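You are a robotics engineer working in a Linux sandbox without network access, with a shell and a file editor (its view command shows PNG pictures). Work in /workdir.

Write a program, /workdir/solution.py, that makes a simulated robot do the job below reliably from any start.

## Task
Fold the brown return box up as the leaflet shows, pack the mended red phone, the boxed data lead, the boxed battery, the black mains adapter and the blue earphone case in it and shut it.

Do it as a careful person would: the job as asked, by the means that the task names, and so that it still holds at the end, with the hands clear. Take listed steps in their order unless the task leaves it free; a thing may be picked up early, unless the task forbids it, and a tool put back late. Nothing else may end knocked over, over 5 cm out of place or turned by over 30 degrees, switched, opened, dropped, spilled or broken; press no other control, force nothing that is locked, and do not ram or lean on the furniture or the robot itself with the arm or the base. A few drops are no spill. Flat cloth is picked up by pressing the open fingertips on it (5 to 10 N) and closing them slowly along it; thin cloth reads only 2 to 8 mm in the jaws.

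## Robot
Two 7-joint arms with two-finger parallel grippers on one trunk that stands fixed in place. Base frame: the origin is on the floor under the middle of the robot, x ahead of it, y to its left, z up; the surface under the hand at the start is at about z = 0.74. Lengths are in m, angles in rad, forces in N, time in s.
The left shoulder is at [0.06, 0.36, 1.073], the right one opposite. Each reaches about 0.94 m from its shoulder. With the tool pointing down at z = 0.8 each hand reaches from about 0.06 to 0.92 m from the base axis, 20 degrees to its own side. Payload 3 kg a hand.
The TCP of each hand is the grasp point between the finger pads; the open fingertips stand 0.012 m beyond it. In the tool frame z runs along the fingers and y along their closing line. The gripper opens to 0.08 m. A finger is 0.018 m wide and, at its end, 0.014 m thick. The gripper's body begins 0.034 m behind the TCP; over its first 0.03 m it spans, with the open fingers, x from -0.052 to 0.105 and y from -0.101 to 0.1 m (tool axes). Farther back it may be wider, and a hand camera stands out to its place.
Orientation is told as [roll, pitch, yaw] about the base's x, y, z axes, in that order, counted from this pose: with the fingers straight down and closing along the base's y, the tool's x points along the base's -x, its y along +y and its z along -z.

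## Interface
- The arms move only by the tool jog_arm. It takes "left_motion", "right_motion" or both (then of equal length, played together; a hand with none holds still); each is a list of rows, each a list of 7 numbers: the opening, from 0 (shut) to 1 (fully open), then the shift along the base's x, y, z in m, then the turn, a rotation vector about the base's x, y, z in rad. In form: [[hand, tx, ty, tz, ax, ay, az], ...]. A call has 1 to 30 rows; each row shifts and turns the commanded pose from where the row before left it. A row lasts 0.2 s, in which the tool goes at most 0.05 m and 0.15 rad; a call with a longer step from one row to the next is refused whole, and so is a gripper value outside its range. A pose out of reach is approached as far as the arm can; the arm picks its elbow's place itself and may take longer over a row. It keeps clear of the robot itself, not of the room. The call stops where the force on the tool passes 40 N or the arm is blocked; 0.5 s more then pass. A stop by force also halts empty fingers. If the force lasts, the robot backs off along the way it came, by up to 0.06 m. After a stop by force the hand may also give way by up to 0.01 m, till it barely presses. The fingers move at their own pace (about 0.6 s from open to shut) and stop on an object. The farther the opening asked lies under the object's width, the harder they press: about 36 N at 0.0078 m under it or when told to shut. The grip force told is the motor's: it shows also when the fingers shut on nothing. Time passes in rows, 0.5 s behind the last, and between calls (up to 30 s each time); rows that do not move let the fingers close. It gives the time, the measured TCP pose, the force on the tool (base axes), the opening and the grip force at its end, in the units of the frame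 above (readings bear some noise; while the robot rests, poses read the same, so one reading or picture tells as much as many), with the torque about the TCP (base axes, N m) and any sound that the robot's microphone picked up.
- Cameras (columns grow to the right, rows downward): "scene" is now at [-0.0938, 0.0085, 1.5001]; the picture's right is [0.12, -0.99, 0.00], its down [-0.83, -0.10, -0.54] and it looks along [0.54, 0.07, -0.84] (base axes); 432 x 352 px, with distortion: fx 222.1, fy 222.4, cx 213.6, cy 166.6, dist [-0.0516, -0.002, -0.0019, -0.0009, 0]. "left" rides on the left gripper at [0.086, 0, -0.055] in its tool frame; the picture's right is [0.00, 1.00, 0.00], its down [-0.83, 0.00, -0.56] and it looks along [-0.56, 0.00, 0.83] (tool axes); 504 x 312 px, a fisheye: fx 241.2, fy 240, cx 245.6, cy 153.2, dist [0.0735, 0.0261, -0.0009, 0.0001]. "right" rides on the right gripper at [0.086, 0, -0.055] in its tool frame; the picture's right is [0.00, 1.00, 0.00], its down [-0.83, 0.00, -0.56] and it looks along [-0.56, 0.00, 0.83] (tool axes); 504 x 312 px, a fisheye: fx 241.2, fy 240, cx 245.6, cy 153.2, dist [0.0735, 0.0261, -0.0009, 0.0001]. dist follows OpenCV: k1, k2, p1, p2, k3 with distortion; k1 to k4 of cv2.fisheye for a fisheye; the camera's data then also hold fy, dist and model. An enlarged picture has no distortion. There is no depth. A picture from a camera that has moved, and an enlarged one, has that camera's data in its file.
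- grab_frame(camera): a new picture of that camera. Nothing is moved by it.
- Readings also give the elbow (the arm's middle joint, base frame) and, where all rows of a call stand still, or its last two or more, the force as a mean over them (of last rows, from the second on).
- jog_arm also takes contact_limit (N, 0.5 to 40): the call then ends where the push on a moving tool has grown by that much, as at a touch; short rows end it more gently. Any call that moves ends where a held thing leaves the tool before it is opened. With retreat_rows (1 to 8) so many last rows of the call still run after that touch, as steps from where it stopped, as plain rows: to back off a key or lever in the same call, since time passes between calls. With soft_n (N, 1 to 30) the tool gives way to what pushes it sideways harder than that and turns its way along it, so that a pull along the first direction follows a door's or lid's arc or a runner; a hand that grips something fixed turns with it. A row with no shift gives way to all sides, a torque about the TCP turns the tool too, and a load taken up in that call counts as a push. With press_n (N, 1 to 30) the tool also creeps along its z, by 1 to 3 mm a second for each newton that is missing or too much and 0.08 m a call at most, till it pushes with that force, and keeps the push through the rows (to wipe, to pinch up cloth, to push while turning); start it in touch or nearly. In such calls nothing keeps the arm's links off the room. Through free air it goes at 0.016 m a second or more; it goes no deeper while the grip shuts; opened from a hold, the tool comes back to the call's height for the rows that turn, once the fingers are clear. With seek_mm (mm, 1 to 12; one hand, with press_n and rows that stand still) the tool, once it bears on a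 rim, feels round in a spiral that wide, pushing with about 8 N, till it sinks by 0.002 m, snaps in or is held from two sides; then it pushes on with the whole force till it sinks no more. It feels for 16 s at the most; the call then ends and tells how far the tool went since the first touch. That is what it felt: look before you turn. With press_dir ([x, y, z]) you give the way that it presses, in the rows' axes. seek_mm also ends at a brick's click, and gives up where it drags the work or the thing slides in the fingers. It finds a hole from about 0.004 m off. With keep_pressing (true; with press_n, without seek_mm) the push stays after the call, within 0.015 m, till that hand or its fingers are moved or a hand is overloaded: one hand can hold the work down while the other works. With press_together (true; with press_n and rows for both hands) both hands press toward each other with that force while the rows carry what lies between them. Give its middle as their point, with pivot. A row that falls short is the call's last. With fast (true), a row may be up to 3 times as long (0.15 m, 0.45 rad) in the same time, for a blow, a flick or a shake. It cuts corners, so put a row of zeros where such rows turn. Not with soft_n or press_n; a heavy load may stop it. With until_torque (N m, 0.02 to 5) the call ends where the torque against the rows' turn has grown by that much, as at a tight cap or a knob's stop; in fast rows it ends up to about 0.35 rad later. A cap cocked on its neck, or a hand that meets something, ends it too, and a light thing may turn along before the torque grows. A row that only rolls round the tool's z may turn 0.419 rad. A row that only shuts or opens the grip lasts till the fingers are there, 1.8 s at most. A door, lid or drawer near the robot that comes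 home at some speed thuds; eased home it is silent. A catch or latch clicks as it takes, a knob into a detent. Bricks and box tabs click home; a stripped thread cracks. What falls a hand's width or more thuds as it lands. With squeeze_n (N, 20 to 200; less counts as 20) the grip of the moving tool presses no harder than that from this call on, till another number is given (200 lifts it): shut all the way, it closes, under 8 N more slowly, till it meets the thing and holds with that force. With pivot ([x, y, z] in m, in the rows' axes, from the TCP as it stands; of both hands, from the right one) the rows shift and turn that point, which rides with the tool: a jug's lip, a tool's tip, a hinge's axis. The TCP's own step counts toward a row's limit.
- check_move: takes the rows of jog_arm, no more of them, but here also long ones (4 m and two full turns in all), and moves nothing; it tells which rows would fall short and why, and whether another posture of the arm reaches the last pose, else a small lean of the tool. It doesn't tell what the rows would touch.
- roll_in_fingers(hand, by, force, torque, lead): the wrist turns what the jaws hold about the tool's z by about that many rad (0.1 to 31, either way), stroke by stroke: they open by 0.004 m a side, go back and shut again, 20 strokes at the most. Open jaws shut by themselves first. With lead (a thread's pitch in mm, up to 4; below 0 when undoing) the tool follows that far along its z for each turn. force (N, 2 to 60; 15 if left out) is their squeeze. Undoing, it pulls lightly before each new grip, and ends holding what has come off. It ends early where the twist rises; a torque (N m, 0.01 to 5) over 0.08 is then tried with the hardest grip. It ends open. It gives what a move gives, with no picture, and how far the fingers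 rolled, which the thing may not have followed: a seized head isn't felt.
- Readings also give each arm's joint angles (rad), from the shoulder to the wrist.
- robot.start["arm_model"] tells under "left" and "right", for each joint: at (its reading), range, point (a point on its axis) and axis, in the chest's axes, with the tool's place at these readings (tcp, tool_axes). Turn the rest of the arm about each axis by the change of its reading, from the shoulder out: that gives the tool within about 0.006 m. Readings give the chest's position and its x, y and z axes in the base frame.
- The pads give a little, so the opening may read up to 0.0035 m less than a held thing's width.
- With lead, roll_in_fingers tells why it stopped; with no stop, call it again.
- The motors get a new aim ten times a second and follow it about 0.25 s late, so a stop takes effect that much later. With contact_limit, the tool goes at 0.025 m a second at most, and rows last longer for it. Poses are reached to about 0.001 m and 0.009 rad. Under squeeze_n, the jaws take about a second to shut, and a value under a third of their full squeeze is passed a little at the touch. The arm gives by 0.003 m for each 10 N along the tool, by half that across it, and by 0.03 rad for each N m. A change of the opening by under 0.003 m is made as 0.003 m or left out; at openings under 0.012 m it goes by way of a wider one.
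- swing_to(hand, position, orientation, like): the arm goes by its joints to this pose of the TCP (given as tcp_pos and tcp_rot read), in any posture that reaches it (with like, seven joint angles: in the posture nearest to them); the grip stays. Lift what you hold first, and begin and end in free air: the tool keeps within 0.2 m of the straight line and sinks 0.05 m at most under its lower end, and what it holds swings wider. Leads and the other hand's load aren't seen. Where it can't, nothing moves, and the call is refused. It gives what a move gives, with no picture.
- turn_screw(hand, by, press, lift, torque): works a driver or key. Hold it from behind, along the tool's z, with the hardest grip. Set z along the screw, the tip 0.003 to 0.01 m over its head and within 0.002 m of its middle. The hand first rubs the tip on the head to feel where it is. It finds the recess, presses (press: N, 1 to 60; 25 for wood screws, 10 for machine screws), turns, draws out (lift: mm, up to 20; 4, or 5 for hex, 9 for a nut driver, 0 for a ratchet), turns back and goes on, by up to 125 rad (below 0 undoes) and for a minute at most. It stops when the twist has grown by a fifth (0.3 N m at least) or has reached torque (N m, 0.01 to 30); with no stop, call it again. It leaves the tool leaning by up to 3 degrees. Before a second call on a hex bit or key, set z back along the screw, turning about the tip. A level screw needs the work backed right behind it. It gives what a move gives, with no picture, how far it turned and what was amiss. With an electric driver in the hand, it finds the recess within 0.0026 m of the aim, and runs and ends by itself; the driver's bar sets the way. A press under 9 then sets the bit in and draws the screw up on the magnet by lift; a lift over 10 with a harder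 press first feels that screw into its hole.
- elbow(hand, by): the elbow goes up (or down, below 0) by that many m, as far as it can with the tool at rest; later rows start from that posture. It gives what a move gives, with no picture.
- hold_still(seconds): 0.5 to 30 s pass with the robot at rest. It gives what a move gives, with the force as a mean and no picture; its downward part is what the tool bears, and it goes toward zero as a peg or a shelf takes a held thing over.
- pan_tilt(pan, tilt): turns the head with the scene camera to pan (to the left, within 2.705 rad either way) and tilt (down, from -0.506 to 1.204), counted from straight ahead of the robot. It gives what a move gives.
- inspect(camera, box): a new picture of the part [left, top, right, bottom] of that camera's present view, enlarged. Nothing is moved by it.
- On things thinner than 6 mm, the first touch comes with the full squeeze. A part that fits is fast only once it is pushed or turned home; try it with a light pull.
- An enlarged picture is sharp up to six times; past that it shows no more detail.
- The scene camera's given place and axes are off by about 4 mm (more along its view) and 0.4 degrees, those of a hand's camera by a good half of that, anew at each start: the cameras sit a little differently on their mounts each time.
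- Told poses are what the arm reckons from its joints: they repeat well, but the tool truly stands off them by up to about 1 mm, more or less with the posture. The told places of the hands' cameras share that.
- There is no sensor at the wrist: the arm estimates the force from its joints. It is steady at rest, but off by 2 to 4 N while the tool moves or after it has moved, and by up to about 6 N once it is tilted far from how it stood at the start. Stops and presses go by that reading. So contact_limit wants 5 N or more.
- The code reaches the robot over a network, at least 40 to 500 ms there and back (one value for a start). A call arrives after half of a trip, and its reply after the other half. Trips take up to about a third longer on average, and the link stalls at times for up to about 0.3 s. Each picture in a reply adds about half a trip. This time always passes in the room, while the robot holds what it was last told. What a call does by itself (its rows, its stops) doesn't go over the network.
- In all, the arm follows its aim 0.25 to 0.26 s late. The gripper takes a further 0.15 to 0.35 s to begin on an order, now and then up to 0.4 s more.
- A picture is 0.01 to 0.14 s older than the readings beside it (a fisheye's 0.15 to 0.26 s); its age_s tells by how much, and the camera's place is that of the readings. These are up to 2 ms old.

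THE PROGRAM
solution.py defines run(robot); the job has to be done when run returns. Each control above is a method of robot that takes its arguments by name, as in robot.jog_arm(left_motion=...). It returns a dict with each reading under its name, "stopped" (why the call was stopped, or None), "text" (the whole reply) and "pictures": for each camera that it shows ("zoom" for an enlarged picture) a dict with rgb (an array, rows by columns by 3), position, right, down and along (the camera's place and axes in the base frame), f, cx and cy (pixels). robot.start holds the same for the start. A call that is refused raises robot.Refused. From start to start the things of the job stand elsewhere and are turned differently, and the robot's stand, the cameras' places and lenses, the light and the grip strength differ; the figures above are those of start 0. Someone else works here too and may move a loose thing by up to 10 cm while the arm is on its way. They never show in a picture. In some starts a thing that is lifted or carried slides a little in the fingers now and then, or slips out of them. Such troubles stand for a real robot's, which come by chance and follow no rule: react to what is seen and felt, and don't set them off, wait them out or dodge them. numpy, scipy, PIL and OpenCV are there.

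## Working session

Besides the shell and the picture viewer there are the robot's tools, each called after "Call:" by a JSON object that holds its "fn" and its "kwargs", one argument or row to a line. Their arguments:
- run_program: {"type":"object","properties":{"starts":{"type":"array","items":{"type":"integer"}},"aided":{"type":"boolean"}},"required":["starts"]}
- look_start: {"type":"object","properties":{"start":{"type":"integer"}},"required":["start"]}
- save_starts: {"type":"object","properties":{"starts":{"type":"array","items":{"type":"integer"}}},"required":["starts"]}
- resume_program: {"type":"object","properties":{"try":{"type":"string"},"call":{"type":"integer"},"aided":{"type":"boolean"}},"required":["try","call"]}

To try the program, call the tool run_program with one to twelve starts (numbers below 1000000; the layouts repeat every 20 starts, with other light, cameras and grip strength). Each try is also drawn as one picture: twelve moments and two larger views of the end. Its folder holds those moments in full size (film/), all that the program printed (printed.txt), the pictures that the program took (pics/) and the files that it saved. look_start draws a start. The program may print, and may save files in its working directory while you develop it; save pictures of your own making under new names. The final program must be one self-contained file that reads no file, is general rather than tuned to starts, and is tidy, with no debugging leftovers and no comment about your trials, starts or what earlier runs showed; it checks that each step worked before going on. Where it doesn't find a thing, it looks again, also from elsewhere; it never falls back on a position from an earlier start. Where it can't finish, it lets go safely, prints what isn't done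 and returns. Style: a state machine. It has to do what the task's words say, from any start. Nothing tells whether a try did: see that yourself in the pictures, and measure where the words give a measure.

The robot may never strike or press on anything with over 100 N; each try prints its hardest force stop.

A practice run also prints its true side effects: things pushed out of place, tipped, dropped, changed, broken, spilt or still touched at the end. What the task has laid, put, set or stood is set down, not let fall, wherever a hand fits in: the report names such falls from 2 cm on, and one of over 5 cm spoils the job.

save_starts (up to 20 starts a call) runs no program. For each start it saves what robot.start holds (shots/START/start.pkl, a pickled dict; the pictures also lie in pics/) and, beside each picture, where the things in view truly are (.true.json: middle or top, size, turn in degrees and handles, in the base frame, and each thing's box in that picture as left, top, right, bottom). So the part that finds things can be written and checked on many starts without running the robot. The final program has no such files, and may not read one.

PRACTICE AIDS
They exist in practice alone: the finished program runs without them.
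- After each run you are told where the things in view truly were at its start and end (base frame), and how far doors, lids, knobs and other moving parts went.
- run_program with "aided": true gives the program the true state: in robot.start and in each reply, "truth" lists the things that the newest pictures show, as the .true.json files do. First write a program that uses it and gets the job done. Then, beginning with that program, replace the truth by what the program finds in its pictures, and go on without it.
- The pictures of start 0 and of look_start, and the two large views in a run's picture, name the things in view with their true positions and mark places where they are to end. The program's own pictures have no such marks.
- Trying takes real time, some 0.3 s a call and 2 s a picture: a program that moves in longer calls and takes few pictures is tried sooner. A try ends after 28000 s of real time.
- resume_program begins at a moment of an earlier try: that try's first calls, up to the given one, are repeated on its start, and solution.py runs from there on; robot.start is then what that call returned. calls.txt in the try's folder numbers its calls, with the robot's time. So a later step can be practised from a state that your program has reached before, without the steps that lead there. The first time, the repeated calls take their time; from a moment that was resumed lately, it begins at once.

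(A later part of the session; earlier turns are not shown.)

```bash
cd /workdir; cat src/c_vision.py src/d_bench.py src/e_eyes.py
```

```text
# ---------------------------------------------------------------- seeing

MOUNT_SPREAD = {"scene": [4, 4, 6, 0.4, 0.4, 0.4], "left": [2, 2, 3, 0.25, 0.25, 0.25],
                "right": [2, 2, 3, 0.25, 0.25, 0.25]}
CARD_WARMTH = 0.175    # by how much (red - blue) / (red + green + blue) of card exceeds that of grey


class View:
    """A picture with its camera; `mount` is the camera's error: a shift and a turn in its own axes."""

    def __init__(self, camera, picture, mount):
        self.camera, self.picture = camera, picture
        self.rgb = picture["rgb"].astype(np.float32)
        self.light = self.rgb.sum(2) + 3
        self.warmth = (self.rgb[..., 0] - self.rgb[..., 2]) / self.light
        self.set_mount(mount)

    def set_mount(self, mount):
        axes = np.array([self.picture[key] for key in ("right", "down", "along")], float).T
        self.eye = np.array(self.picture["position"]) * 1000 - UP * TABLE_Z + axes @ mount[:3]
        self.axes = axes @ cv2.Rodrigues(np.radians(mount[3:]))[0]

    def project(self, points):
        lens = self.picture
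        x, y, z = np.moveaxis((points - self.eye) @ self.axes, -1, 0)
        if lens.get("model") == "fisheye":
            radius = np.maximum(np.hypot(x, y), 1e-9)
            angle = np.minimum(np.arctan2(radius, z), 1.5)
            scale = angle * np.polyval([*lens["dist"][::-1], 1], angle ** 2) / radius
            a, b = x * scale, y * scale
        else:
            a, b = x / z, y / z
            if lens.get("dist") is not None:
                k1, k2, p1, p2, k3 = lens["dist"]
                r2 = a * a + b * b
                gain = np.polyval([k3, k2, k1, 1], r2)
                a, b = (a * gain + 2 * p1 * a * b + p2 * (r2 + 2 * a * a),
                        b * gain + 2 * p2 * a * b + p1 * (r2 + 2 * b * b))
        return np.stack([lens["f"] * a + lens["cx"], lens.get("fy", lens["f"]) * b + lens["cy"]], -1)

    def shows(self, pixels, margin=0):
        return ((pixels >= margin) & (pixels <= np.array(self.light.shape[::-1]) - 1 - margin)).all(-1)

    def plan(self, image, around, half, pitch, height=0):
        """The image as a top view round a place: the rows count along x, the columns along y."""
        ticks = np.arange(-(half // pitch), half // pitch + 1) * pitch
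        x, y = np.meshgrid(around.x + ticks, around.y + ticks, indexing="ij")
        return sample(image, self.project(np.stack([x, y, np.full(x.shape, height)], -1)))

    def silhouette(self, box):
        mask = np.zeros(self.light.shape, np.uint8)
        for name, (rot, shift) in box.faces(self.eye).items():
            fill(mask, self.project(PANELS[name].points @ rot.T + shift))
        return cv2.morphologyEx(mask, cv2.MORPH_CLOSE, np.ones((3, 3), np.uint8))

    def grey_level(self, box):
        """The warmth that grey has in this picture, told from the card."""
        inside = self.warmth[self.silhouette(box) > 0]
        return np.percentile(inside, 60) - CARD_WARMTH if inside.size else 0.0

    def cardness(self, box):
        """+1 where the picture has the card's colour, -1 where it hasn't."""
        return np.clip((self.warmth - self.grey_level(box) - 0.1) / 0.04, -1, 1)


def sample(image, pixels):
    pixels = np.asarray(pixels, np.float32)
    grid = pixels if pixels.ndim == 3 else pixels[None]
    values = cv2.remap(image, grid[..., 0], grid[..., 1], cv2.INTER_LINEAR)
    return values if pixels.ndim == 3 else values[0]


def fill(mask, pixels, value=1):
    cv2.fillPoly(mask, [np.round(np.clip(pixels, -4000, 4000) * 16).astype(np.int32)], value, shift=4)


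def best_match(plans, around, pitch, yaws, stencils, reach):
    """The frame within `reach` of `around` at which stencils(yaw), one for each plan, fit best, and its score."""
    middle = len(plans[0]) // 2
    span = min(middle, int(reach // pitch))
    window = slice(middle - span, middle + span + 1)
    best = None, -np.inf
    for yaw in yaws:
        scores = sum(cv2.filter2D(plan, -1, stencil, borderType=cv2.BORDER_CONSTANT)[window, window]
                     for plan, stencil in zip(plans, stencils(yaw)))
        if scores.max() > best[1]:
            row, column = np.unravel_index(scores.argmax(), scores.shape)
            best = Frame(around.x + (row - span) * pitch, around.y + (column - span) * pitch, yaw), scores.max()
    return best


def mean_stencil(mask):
    return (mask / mask.sum()).astype(np.float32)


def band_round(mask, cells):
    return cv2.dilate(mask, cv2.getStructuringElement(cv2.MORPH_ELLIPSE, (2 * cells + 1, 2 * cells + 1))) - mask


def ramp(values, low, high):
    return np.clip((values - low) / (high - low), 0, 1).astype(np.float32)


def search_box(view, box, reach, yaws, pitch=5):
    """A rough place of the box within `reach` of the given one."""
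    cells = 430 // pitch
    plan = view.plan(ramp(view.warmth, -0.02, 0.16), box, reach + 400, pitch)

    def stencils(yaw):
        mask = np.zeros((2 * cells + 1, 2 * cells + 1), np.uint8)
        for name, (rot, shift) in box.moved(box.x, box.y, yaw).placements().items():
            rays = PANELS[name].corners @ rot.T + shift - view.eye
            on_table = view.eye - rays * view.eye[2] / rays[:, 2:]
            fill(mask, (on_table - box.origin)[:, 1::-1] / pitch + cells)
        return [mean_stencil(mask) - mean_stencil(band_round(mask, 4))]

    place, _ = best_match([plan], box, pitch, yaws, stencils, reach)
    return box.moved(place.x, place.y, place.yaw)


class Outline:
    """The points of the box's silhouette in a view, and where the picture shows them."""

    def __init__(self, view, box, reach):
        self.view = view
        mask = view.silhouette(box).astype(np.float32)
        self.points, normals = {}, []
        for name, (rot, shift) in box.faces(view.eye).items():
            panel = PANELS[name]
            points = panel.points @ rot.T + shift
            pixels = view.project(points)
            along = view.project(points + np.cross(UP, panel.normals) @ rot.T) - pixels
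            normal = along[:, ::-1] * (1, -1) / np.linalg.norm(along, axis=1)[:, None]
            normal *= np.sign(((view.project(points + panel.normals @ rot.T) - pixels) * normal).sum(1))[:, None]
            keep = view.shows(pixels, reach + 2) & (sample(mask, pixels - 3 * normal) > 0.9)
            for distance in (2.5, 5):
                keep &= sample(mask, pixels + distance * normal) < 0.1
            self.points[name] = panel.points[keep]
            normals.append(normal[keep])
        self.normals = np.concatenate(normals)
        self.seen = self.pixels(box)
        self.found = np.zeros(len(self.seen), bool)
        if len(self.seen):
            self._find_edges(box, reach)

    def _find_edges(self, box, reach):
        view = self.view
        offsets = np.arange(-reach - 2, reach + 2.1, 0.5)
        across = self.seen[:, None] + offsets[:, None] * self.normals[:, None]
        tint = (view.warmth - view.grey_level(box)) * view.light
        profile = cv2.GaussianBlur(sample(tint, across), (7, 1), 1.2)
        fall = profile[:, :-4] - profile[:, 4:]
        peak = (fall * (1 - 0.3 * np.abs(offsets[2:-2]) / reach))[:, 2:-2].argmax(1) + 2
        rows, near = np.arange(len(fall))[:, None], peak[:, None] + np.arange(-2, 3)
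        weights = np.maximum(fall[rows, near] - 0.5 * fall[rows, peak[:, None]], 1e-6)
        self.seen = self.seen + self.normals * ((weights * offsets[near + 2]).sum(1) / weights.sum(1))[:, None]
        card = view.cardness(box)
        self.found = sample(card, self.seen - 3 * self.normals) - sample(card, self.seen + 3 * self.normals) > 0.8

    def pixels(self, box):
        return self.view.project(np.concatenate([self.points[name] @ rot.T + shift
                                                 for name, (rot, shift) in box.faces(self.view.eye).items()]))

    def errors(self, box):
        return ((self.pixels(box) - self.seen) * self.normals).sum(1)[self.found]


def fit_box(views, box, loose=(), mounts=None, reaches=(10, 5, 3)):
    """Fit the box's place, the `loose` creases and, if given, the cameras' mounts to the silhouettes.

    Returns the box and the share of its silhouettes that the pictures bear out.
    """
    cameras = list(mounts or ())
    start = np.r_[box.x, box.y, box.yaw, [box.angles[name] for name in loose], np.zeros(6 * len(cameras))]
    spread = np.concatenate([[50, 50, 20], [3] * len(loose), *(MOUNT_SPREAD[camera] for camera in cameras)])

    def apply(values):
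        for camera, mount in zip(cameras, values[3 + len(loose):].reshape(-1, 6)):
            mounts[camera] = mount
            for view in views:
                if view.camera == camera:
                    view.set_mount(mount)
        return box.moved(*values[:3]).folded(dict(zip(loose, values[3:])))

    def residuals(values):
        trial = apply(values)
        errors = np.concatenate([outline.errors(trial) for outline in outlines])
        return np.r_[0.5 * np.sign(errors) * np.sqrt(np.log1p(errors ** 2)), (values - start) / spread]

    values = start
    for reach in reaches:
        outlines = [Outline(view, apply(values), reach) for view in views]
        values = least_squares(residuals, values, x_scale=spread, max_nfev=12).x
    box = apply(values)
    borne_out = sum((np.abs(outline.errors(box)) < 1.5).sum() for outline in outlines)
    return box, borne_out / max(1, sum(len(outline.found) for outline in outlines))


def cut_edges(view, box):
    """The pixels of those cut edges of the card that face the camera and aren't hidden."""
    placed = box.placements()
    points = np.concatenate([PANELS[name].points[PANELS[name].cut] @ rot.T + shift
                             for name, (rot, shift) in placed.items()])
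    normals = np.concatenate([PANELS[name].normals[PANELS[name].cut] @ rot.T for name, (rot, _) in placed.items()])
    rays = view.eye - points
    rays /= np.linalg.norm(rays, axis=1)[:, None]
    clear = (rays * normals).sum(1) > 0.25
    for name, (rot, shift) in placed.items():
        origins, ways = (points - shift) @ rot, rays @ rot
        distance = (CARD / 2 - origins[:, 2]) / (ways[:, 2] + 1e-9)
        clear &= (distance < 4) | ~PANELS[name].covers(origins + distance[:, None] * ways)
    return view.project(points[clear])


def measure_crease(view, box, name, table_edge):
    """The angle of one crease that explains the card's area and its corrugated cut edges best."""
    card = view.cardness(box)
    ripple = np.sqrt(np.maximum(cv2.cornerMinEigenVal(np.log(view.light + 30), 3), 0))
    ripple = cv2.GaussianBlur(ripple * (cv2.dilate(card, np.ones((5, 5))) > 0), (0, 0), 0.7)
    ripple = np.minimum(ripple / (np.median(sample(ripple, cut_edges(view, box))) + 0.01), 1.5)
    below_table = [(table_edge + x, box.y + y, 0) for x, y in ((10, -300), (10, 450), (-200, 450), (-200, -300))]
    fill(card, view.project(np.array(below_table)), 0)      # what shows there may be brown as well

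    def score(angle):
        trial = box.folded({name: angle})
        return card[view.silhouette(trial) > 0].sum() + 30 * (sample(ripple, cut_edges(view, trial)) - 0.45).sum()

    return float(max(range(-10, 125, 2), key=score))


def measure_box(view, box, creases, table_edge):
    """As fit_box, but the given creases may be at any angle."""
    box, _ = fit_box([view], box)
    for name in creases:
        box = box.folded({name: measure_crease(view, box, name, table_edge)})
    return fit_box([view], box, box.loose_creases(), reaches=(5, 3))


def has_moved(box, before, after):
    """Whether card has appeared just outside the box's silhouette; arms that hide a part of it don't matter."""
    was_card = cv2.dilate(before.cardness(box), np.ones((5, 5), np.uint8)) > -0.5
    is_card = after.warmth - before.grey_level(box) > 0.13
    fresh = cv2.erode((is_card & ~was_card).astype(np.uint8), np.ones((2, 2), np.uint8))
    return (fresh & band_round(before.silhouette(box), 10)).sum() > 100


# ---------------------------------------------------------------- the bench and the goods

LEAFLET_WIDTH = 420
TRAY_LENGTH, TRAY_WIDTH, TRAY_FLOOR, TRAY_RIM = 340, 140, 4.0, 9.0


class Good:
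    """One of the things to pack: its size, the coloured patches of its top and its place in the box."""

    def __init__(self, size, patches, berth, is_round=False):
        self.length, self.width, self.height = size
        self.patches, self.berth, self.is_round = patches, berth, is_round

    def outline(self):
        return [(u * self.length / 2, v * self.width / 2, 0) for u in (-1, 1) for v in (-1, 1)]


GOODS = {
    "red phone": Good((102, 43, 16), [("red", (-51, 8, -21.5, 21.5))], (-44, -34)),
    "data lead": Good((72, 42, 17), [("blue", (-36, 36, 8, 21)), ("white", (-36, 36, -21, 8))], (54, -34)),
    "battery": Good((66, 46, 16), [("yellow", (-33, 33, -23, 9)), ("black", (-33, 33, 9, 23))], (-64, 38)),
    "mains adapter": Good((44, 36, 20), [("black", (-22, 22, -18, 18))], (11, 38)),
    "earphone case": Good((48, 48, 18), [("blue", (-24, 24, -24, 24))], (75, 40), is_round=True),
}


def rectangle(cells, pitch, yaw, u0, u1, v0, v1, is_round=False, shift=(0, 0)):
    """A mask of a rectangle, or of the circle in it, turned by yaw round the mask's middle."""
    mask = np.zeros((2 * cells + 1, 2 * cells + 1), np.uint8)
    corners = [(u0, v0, 0), (u1, v0, 0), (u1, v1, 0), (u0, v1, 0)]
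    if is_round:
        corners = [(u1 * cos(angle), v1 * sin(angle), 0) for angle in range(0, 360, 15)]
    fill(mask, Frame(*shift, yaw).point(corners)[:, 1::-1] / pitch + cells)
    return mask


def greenness(view):
    return ramp((view.rgb[..., 1] - view.rgb[..., 0]) / view.light, 0.05, 0.12)


def find_leaflet(view, around, pitch=3):
    """The x of the nearest corner of the leaflet's foot, or None."""
    plan = view.plan(view.rgb.min(2), around, 450, pitch)
    plan = cv2.morphologyEx(ramp(plan / np.percentile(plan, 98), 0.45, 0.85), cv2.MORPH_CLOSE, np.ones((1, 130 // pitch)))
    half, cells = LEAFLET_WIDTH / 2, 260 // pitch
    parts = [(0.5, (2, 14, -half, half)), (0.9, (14, 110, -half, half)),
             (-0.5, (-14, -2, -half, half)), (-0.5, (-70, -14, -half, half)),
             (-0.2, (2, 40, half + 20, half + 40)), (-0.2, (2, 40, -half - 40, -half - 20))]

    def stencils(yaw):
        return [sum(weight * mean_stencil(rectangle(cells, pitch, yaw, *span)) for weight, span in parts)]

    foot, score = best_match([plan], around, pitch, np.arange(-30, 31, 1.5), stencils, 280)
    return foot.x - half * abs(sin(foot.yaw)) if score > 0.5 else None


def find_table_edge(view, around, pitch=4):
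    """The x at which the green table top begins."""
    share = view.plan(greenness(view), around, 480, pitch).mean(1)
    return around.x - 480 + pitch * np.argmax(share > 0.3 * share.max())


def find_tray(view, around, pitch=2):
    """The tray's frame, found by the lines of its rim, or None."""
    shade = cv2.GaussianBlur(view.plan(np.log(view.light), around, 300, pitch, TRAY_RIM / 2), (0, 0), 0.8)
    plans = [ramp(np.abs(cv2.Sobel(shade, cv2.CV_32F, *order)), 0, 0.6) for order in ((1, 0), (0, 1))]
    plans.append(view.plan(greenness(view), around, 300, pitch))
    a, b = TRAY_LENGTH / 2, TRAY_WIDTH / 2

    def stencils(yaw):
        def part(*span):
            return mean_stencil(rectangle(200 // pitch, pitch, yaw, *span))
        return [part(-a, a, b - 3, b + 1) + part(-a, a, -b - 1, -b + 3),
                (part(a - 3, a + 1, -b, b) + part(-a - 1, -a + 3, -b, b)) / 2, -3 * part(-a, a, -b, b)]

    tray, score = best_match(plans, around, pitch, range(-20, 21, 2), stencils, 80)
    return tray if score > 1 else None


def colour_plans(view, around, half, pitch, height):
    """Top views that tell, from 0 to 1, how far each place has each colour."""
    usable = np.ones(view.light.shape, np.float32)
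    if view.camera != "scene":
        usable[int(0.68 * len(usable)):] = 0      # the fingers are there
    usable = view.plan(usable, around, half, pitch, height) > 0.99
    rgb = view.plan(view.rgb, around, half, pitch, height)
    red, green, blue = np.moveaxis(rgb, -1, 0)
    light = rgb.sum(2) + 15
    value = rgb.max(2)
    value[~usable] = np.median(value[usable]) if usable.any() else 0
    shade = value / (cv2.medianBlur(value.astype(np.uint8), 2 * int(60 / pitch) + 1) + 1.0)
    plain = ramp(np.ptp(rgb, axis=2) / light, 0.16, 0.09)
    plans = {"red": ramp((red - green) / light, 0.16, 0.3) * ramp((green - blue) / light, 0.12, 0.05),
             "yellow": ramp((green - blue) / light, 0.16, 0.26) * ramp((red - green) / light, 0.25, 0.18),
             "blue": ramp((blue - red) / light, 0.15, 0.3) * ramp((blue - green) / light, 0, 0.04),
             "white": ramp(shade, 1.1, 1.45) * plain,
             "black": ramp(shade, 0.75, 0.5) * plain}
    plans["bold"] = np.maximum.reduce([plans["red"], plans["yellow"], plans["blue"]])
    return {name: plan * usable for name, plan in plans.items()}


def find_good(view, good, around, reach):
    """The frame of a good within `reach` of a place, with u along its length, or None."""
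    colours = [colour for colour, _ in good.patches]
    whole = (-good.length / 2, good.length / 2, -good.width / 2, good.width / 2, good.is_round)
    yaws = [0] if good.is_round else range(0, 360, 10)
    for pitch in (3, 1):
        cells = int((good.length / 2 + 40) / pitch)
        foot = (view.eye[:2] - around.origin[:2]) * good.height / view.eye[2]

        def stencils(yaw):
            outline = np.maximum.reduce([rectangle(cells, pitch, yaw, *whole, shift=foot * k) for k in (0, 0.5, 1)])
            band = mean_stencil(band_round(outline, 7 // pitch))
            patches = [mean_stencil(rectangle(cells, pitch, yaw, *span, good.is_round)) for _, span in good.patches]
            return [(patch - band) / len(patches) for patch in patches] + [-band]

        plans = colour_plans(view, around, reach + cells * pitch, pitch, TRAY_FLOOR + good.height)
        around, score = best_match([plans[colour] for colour in colours + ["bold"]], around, pitch, yaws, stencils, reach)
        yaws, reach = [0] if good.is_round else around.yaw + np.arange(-8, 9), 14
    return around if score > 0.45 else None


class Eyes:
    """Takes the pictures and keeps the cameras' calibration."""

    def __init__(self, robot, arms):
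        self.robot, self.arms = robot, arms
        self.mounts = {camera: np.zeros(6) for camera in MOUNT_SPREAD}
        self.overview = None

    def grab(self, camera):
        self.arms.wait()
        return View(camera, self.robot.grab_frame(camera=camera)["pictures"][camera], self.mounts[camera])

    def turn_head(self, pan, tilt=1.0):
        self.robot.pan_tilt(pan=pan, tilt=tilt)
        self.overview = None

    def window(self, points, margin=12):
        """The part of the scene picture that holds the points."""
        self.overview = self.overview or self.grab("scene")
        size = np.array(self.overview.light.shape[::-1])
        pixels = self.overview.project(points)
        low, high = pixels.min(0) - margin, pixels.max(0) + margin
        span = size * min(1, ((high - low) / size).max())
        corner = np.clip((low + high - span) / 2, 0, size - span)
        return [int(value) for value in (*corner, *(corner + span))]

    def zoom(self, window):
        return View("scene", self.robot.inspect(camera="scene", box=window)["pictures"]["zoom"], self.mounts["scene"])

    def zoom_round(self, place, half):
        return self.zoom(self.window(place.point([(u, v, 0) for u in (-half, half) for v in (-half, half)]), 0))

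    def from_above(self, hand, point, azimuth, height=260):
        """A picture from a hand that hovers over the point."""
        hover = vec(*point[:2], height) + 20 * vec(cos(azimuth), sin(azimuth), 0)
        self.arms.travel(height, **{hand: BASE.at(hover, BASE.tool(azimuth, 14), 80)})
        return self.grab(hand)
```

```bash
cd /workdir; cat src/f_folds.py
```

```text
# ---------------------------------------------------------------- folding

class Crease:
    """A level crease of the box, as met by the shut fingers that bend its panel."""

    def __init__(self, name, along):
        panel = PANELS[name]
        self.outward = np.cross(UP, panel.axis)
        self.hinge = panel.hinge + np.abs(panel.axis) * along

    def way(self, angle):
        return cos(angle) * self.outward + sin(angle) * UP

    def behind(self, angle, radius):
        """The TCP's place when the fingertip touches the panel's outer face."""
        return self.hinge + radius * self.way(angle) + CARD / 2 * self.way(angle - 90) + FINGER * self.outward + TIP * UP


class Folder:
    """The strokes that fold the box, each made with the box at its present place."""

    def __init__(self, arms, box):
        self.arms, self.box = arms, box

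    def trace(self, hand, points, step):
        self.arms.go(hand, *map(self.box.at, points), step=step)

    def here(self, hand):
        return self.box.local(self.arms.aim[hand][0])

    def hold_down(self, hand, force=25):
        """Press the card onto the table below the hand."""
        arms = self.arms
        u, v, _ = self.here(hand)
        touch = CARD + arms.clearance(hand)
        self.trace(hand, [(u, v, touch + 5)], 15)
        rest = arms.force(hand)
        self.trace(hand, [(u, v, touch - 4)], 1.3)
        for _ in range(2):
            excess = arms.force(hand) - rest - force * UP
            arms.go(hand, BASE.at(arms.aim[hand][0] + excess / (5, 5, 3.6)), step=3)
        require((arms.force(hand) - rest)[2] > force / 2, "the card isn't held down")

    def pry(self, hand, crease, length, top, push=7, start=0):
        """Skim the table up to a panel's cut edge, press on it and carry it up to the angle `top`."""
        arms, outward = self.arms, crease.outward
        table = arms.clearance(hand)
        edge = vec(*crease.behind(start, length)[:2], table)
        self.trace(hand, [edge + 7 * outward + 4 * UP], 15)
        self.trace(hand, [edge + 7 * outward - 4 * UP], 1.2)
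        reached = arms.pos(hand)[2]
        edge[2] = skim = min(reached + 0.7, table + 1.8) if reached > table - 1.5 else table + 1.2
        self.trace(hand, [edge + 7 * outward + 0.5 * UP], 4)
        for distance in (5, 3):
            edge[2] -= 0.8 * (arms.pos(hand)[2] - skim)
            self.trace(hand, [edge + distance * outward], 2)
        rest = arms.force(hand)

        def pushing():
            return (arms.force(hand) - rest) @ self.box.axes @ outward

        for depth in np.arange(0, 13, 1.5):
            edge[2] -= 0.6 * (arms.pos(hand)[2] - skim)
            self.trace(hand, [edge - depth * outward], 2)
            if pushing() > push - 1:
                break
        else:
            raise Setback("the card's edge wasn't felt")
        centre = self.here(hand) - length * crease.way(start)
        for shares in ((0.04, 0.09), (0.16, 0.22), (0.31, 0.4), (0.51, 0.62), (0.76, 0.89, 1)):
            length -= np.clip((push + 1 - pushing()) / 5, -0.5, 1.5)
            self.trace(hand, [centre + length * crease.way(start + share * (top - start)) for share in shares], 8)

    def drop_edge(self, hand, crease, length, angle):
        """Let go of a pried edge, clear of the arc on which it springs back."""
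        here = self.here(hand)
        self.trace(hand, [here + 7 * crease.way(angle), here + (8 + length * (1 - cos(angle))) * crease.outward], 40)

    def overbend(self, hand, crease, length, radius, top, stands):
        """Sweep in behind a raised panel and bend it to the angle `top`, from which it springs back."""
        entry = crease.behind(0, length) + 4 * crease.outward + (26 if stands else 6) * UP
        path = [entry + 2 * crease.outward + 24 * UP, entry]
        path += [crease.behind(angle, length) - (length - radius + 6 * cos(angle)) * UP
                 for angle in range(50 if stands else 25, 91, 8)]
        path += [crease.behind(angle, radius) for angle in np.arange(100, top - 4, 10)]
        self.trace(hand, path, 15)
        self.trace(hand, [crease.behind(top, radius)], 5)
        clear = crease.behind(min(75, top - 45), length)
        self.trace(hand, [crease.behind(angle, radius) for angle in np.arange(top - 10, 89, -15)] + [clear, clear + 40 * UP], 15)

    def ear_point(self, side, end, inward, outward, z):
        """A point told from the foot of an ear's crease."""
        return SIGN[side] * (SIDE_U - inward), SIGN[end] * (EAR_V + outward), z

    def turn_ear(self, hand, side, end, pinch):
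        """Push an ear round with one finger, then with the other, and pinch it against its side wall."""
        arms, box = self.arms, self.box

        def points(*places):
            return [self.ear_point(side, end, *place) for place in places]

        finger = 38
        self.trace(hand, points((-42 + finger, 50, 38)), 20)
        self.trace(hand, points((-22 + finger, 51, 37), (-5 + finger, 51, 37)), 8)
        rest = arms.force(hand)
        for angles in ((5, 12), (20, 30), (40, 50, 60, 75, 90, 105)):
            self.trace(hand, points(*((51 * sin(a) + finger, 51 * cos(a), min(47, 37 + a / 5)) for a in angles)), 8)
            require(np.linalg.norm(arms.force(hand) - rest) < 12, "the ear is caught")
        self.trace(hand, points((49 + finger, 20, 48), (42 + finger, 55, 48)), 20)
        arms.go(hand, box.at(*points((34 - finger, 55, 46)), box.tool(90 * SIGN[end])), step=20)
        self.trace(hand, points(*((49 * sin(a) - finger, 49 * cos(a), 45) for a in (55, 75, 90, 105, 122))), 10)
        arms.jaws(hand, pinch, squeeze=20, pos=box.point(*points((2, -25, 44))))
        arms.jaws(hand, 64)
        self.trace(hand, points((6, 0, 48), (6, 22, 50), (6, 22, 110)), 15)

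    def roll_over(self, hand, u):
        """Carry the inner wall's edge up and over, till the front wall stands and the finger lies on the inner wall."""
        def waypoint(wall, bend, gap):
            def way(angle):
                return vec(-cos(angle), sin(angle))
            slope = wall + bend
            edge = 61.2 * way(wall) + 6.8 * way(wall + max(bend / 2, bend - 14)) + 63.5 * way(slope) + CARD / 2 * way(slope - 90)
            v, z = edge - 13 * way(max(90, slope))
            return self.box.at((u, v - WALL_V - FINGER - gap / 2, max(z + CARD / 2, 2) + TIP), gap=gap)

        for stage in (((14, 20, 0), (16, 32, 0), (17, 45, 0), (19, 60, 0), (22, 70, 0), (28, 74, 0)),
                      ((32, 74, 14), (36, 74, 18), (41, 74, 22), (46, 74, 26), (52, 72, 30), (58, 70, 34), (64, 68, 38), (70, 66, 42)),
                      ((75, 64, 46), (80, 62, 46), (88, 62, 46)), ((89.5, 72, 46), (89.5, 81, 46))):
            self.arms.go(hand, *(waypoint(*pose) for pose in stage), step=8)

    def set_upright(self, hand, side):
        """Push a side wall upright with the gripper's body, which drives its front ear under the wall's top."""
        sign, roll = SIGN[side], 8

        def place(angle, above=0):
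            inward, z = 40 * sin(angle) - 59.5 * cos(angle), CARD / 2 + 59.5 * sin(angle) + 40 * cos(angle)
            return vec(sign * (SIDE_U - inward), 90, z + above) - spin("y", sign * roll) @ (sign * 78, 0, BODY_FOOT)

        self.arms.go(hand, self.box.at(place(75, 20), self.box.tool(90, 0, sign * roll)), self.box.at(place(75, 3)), step=20)
        for angle in (82, 88, 92):
            self.trace(hand, [place(angle)], 4)
        self.trace(hand, [place(85, 3), place(80, 20)], 10)

    def seat_ears(self, hand, holder):
        """Get both front ears under the wall's top and flat against the front wall, which `holder` keeps up.

        The first side that stands gives the wall a stop; eased off that stop, the wall lets the ears spring to it.
        """
        self.set_upright(hand, "near")
        self.trace(holder, [self.here(holder) - (0, 4.5, 0)], 2)
        self.set_upright(hand, "far")
        self.set_upright(hand, "near")

    def straddle(self, hand, z, gap, slack=0, roll=0):
        """Set the jaws astride the front wall, the outer fingertip `slack` away from it at the height z."""
        place = vec(self.here(hand)[0], -93.5 - slack, z) + spin("x", roll) @ (0, (gap or self.arms.width(hand)) / 2, TIP)
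        with suppress(Slip):
            self.arms.go(hand, self.box.at(place, self.box.tool(180, 10, -roll), gap), step=4, turn=1.7, squeeze=200)

    def fold_inner_wall(self, hand):
        """Slide the jaws down over the front wall and shut them, which folds the inner wall down."""
        for z, gap, slack in ((58, 46, 5), (47, 43, 3), (38, 36, 1), (30, 30, 0), (22, 36, 0), (22, 26, 0), (22, 0, 3)):
            self.straddle(hand, z, gap, slack)
        self.arms.wait()
        self.straddle(hand, 22, 0)

    def rock_tabs_home(self, hand):
        """Rock the shut jaws: one way they work the inner wall upright, the other way they draw its tabs down."""
        for roll in (3, 6, 9, 12, 15, 0, -4, -7.5):
            if roll <= 9 or self.arms.width(hand) > 13:
                self.straddle(hand, 22, 0, roll=roll)
```

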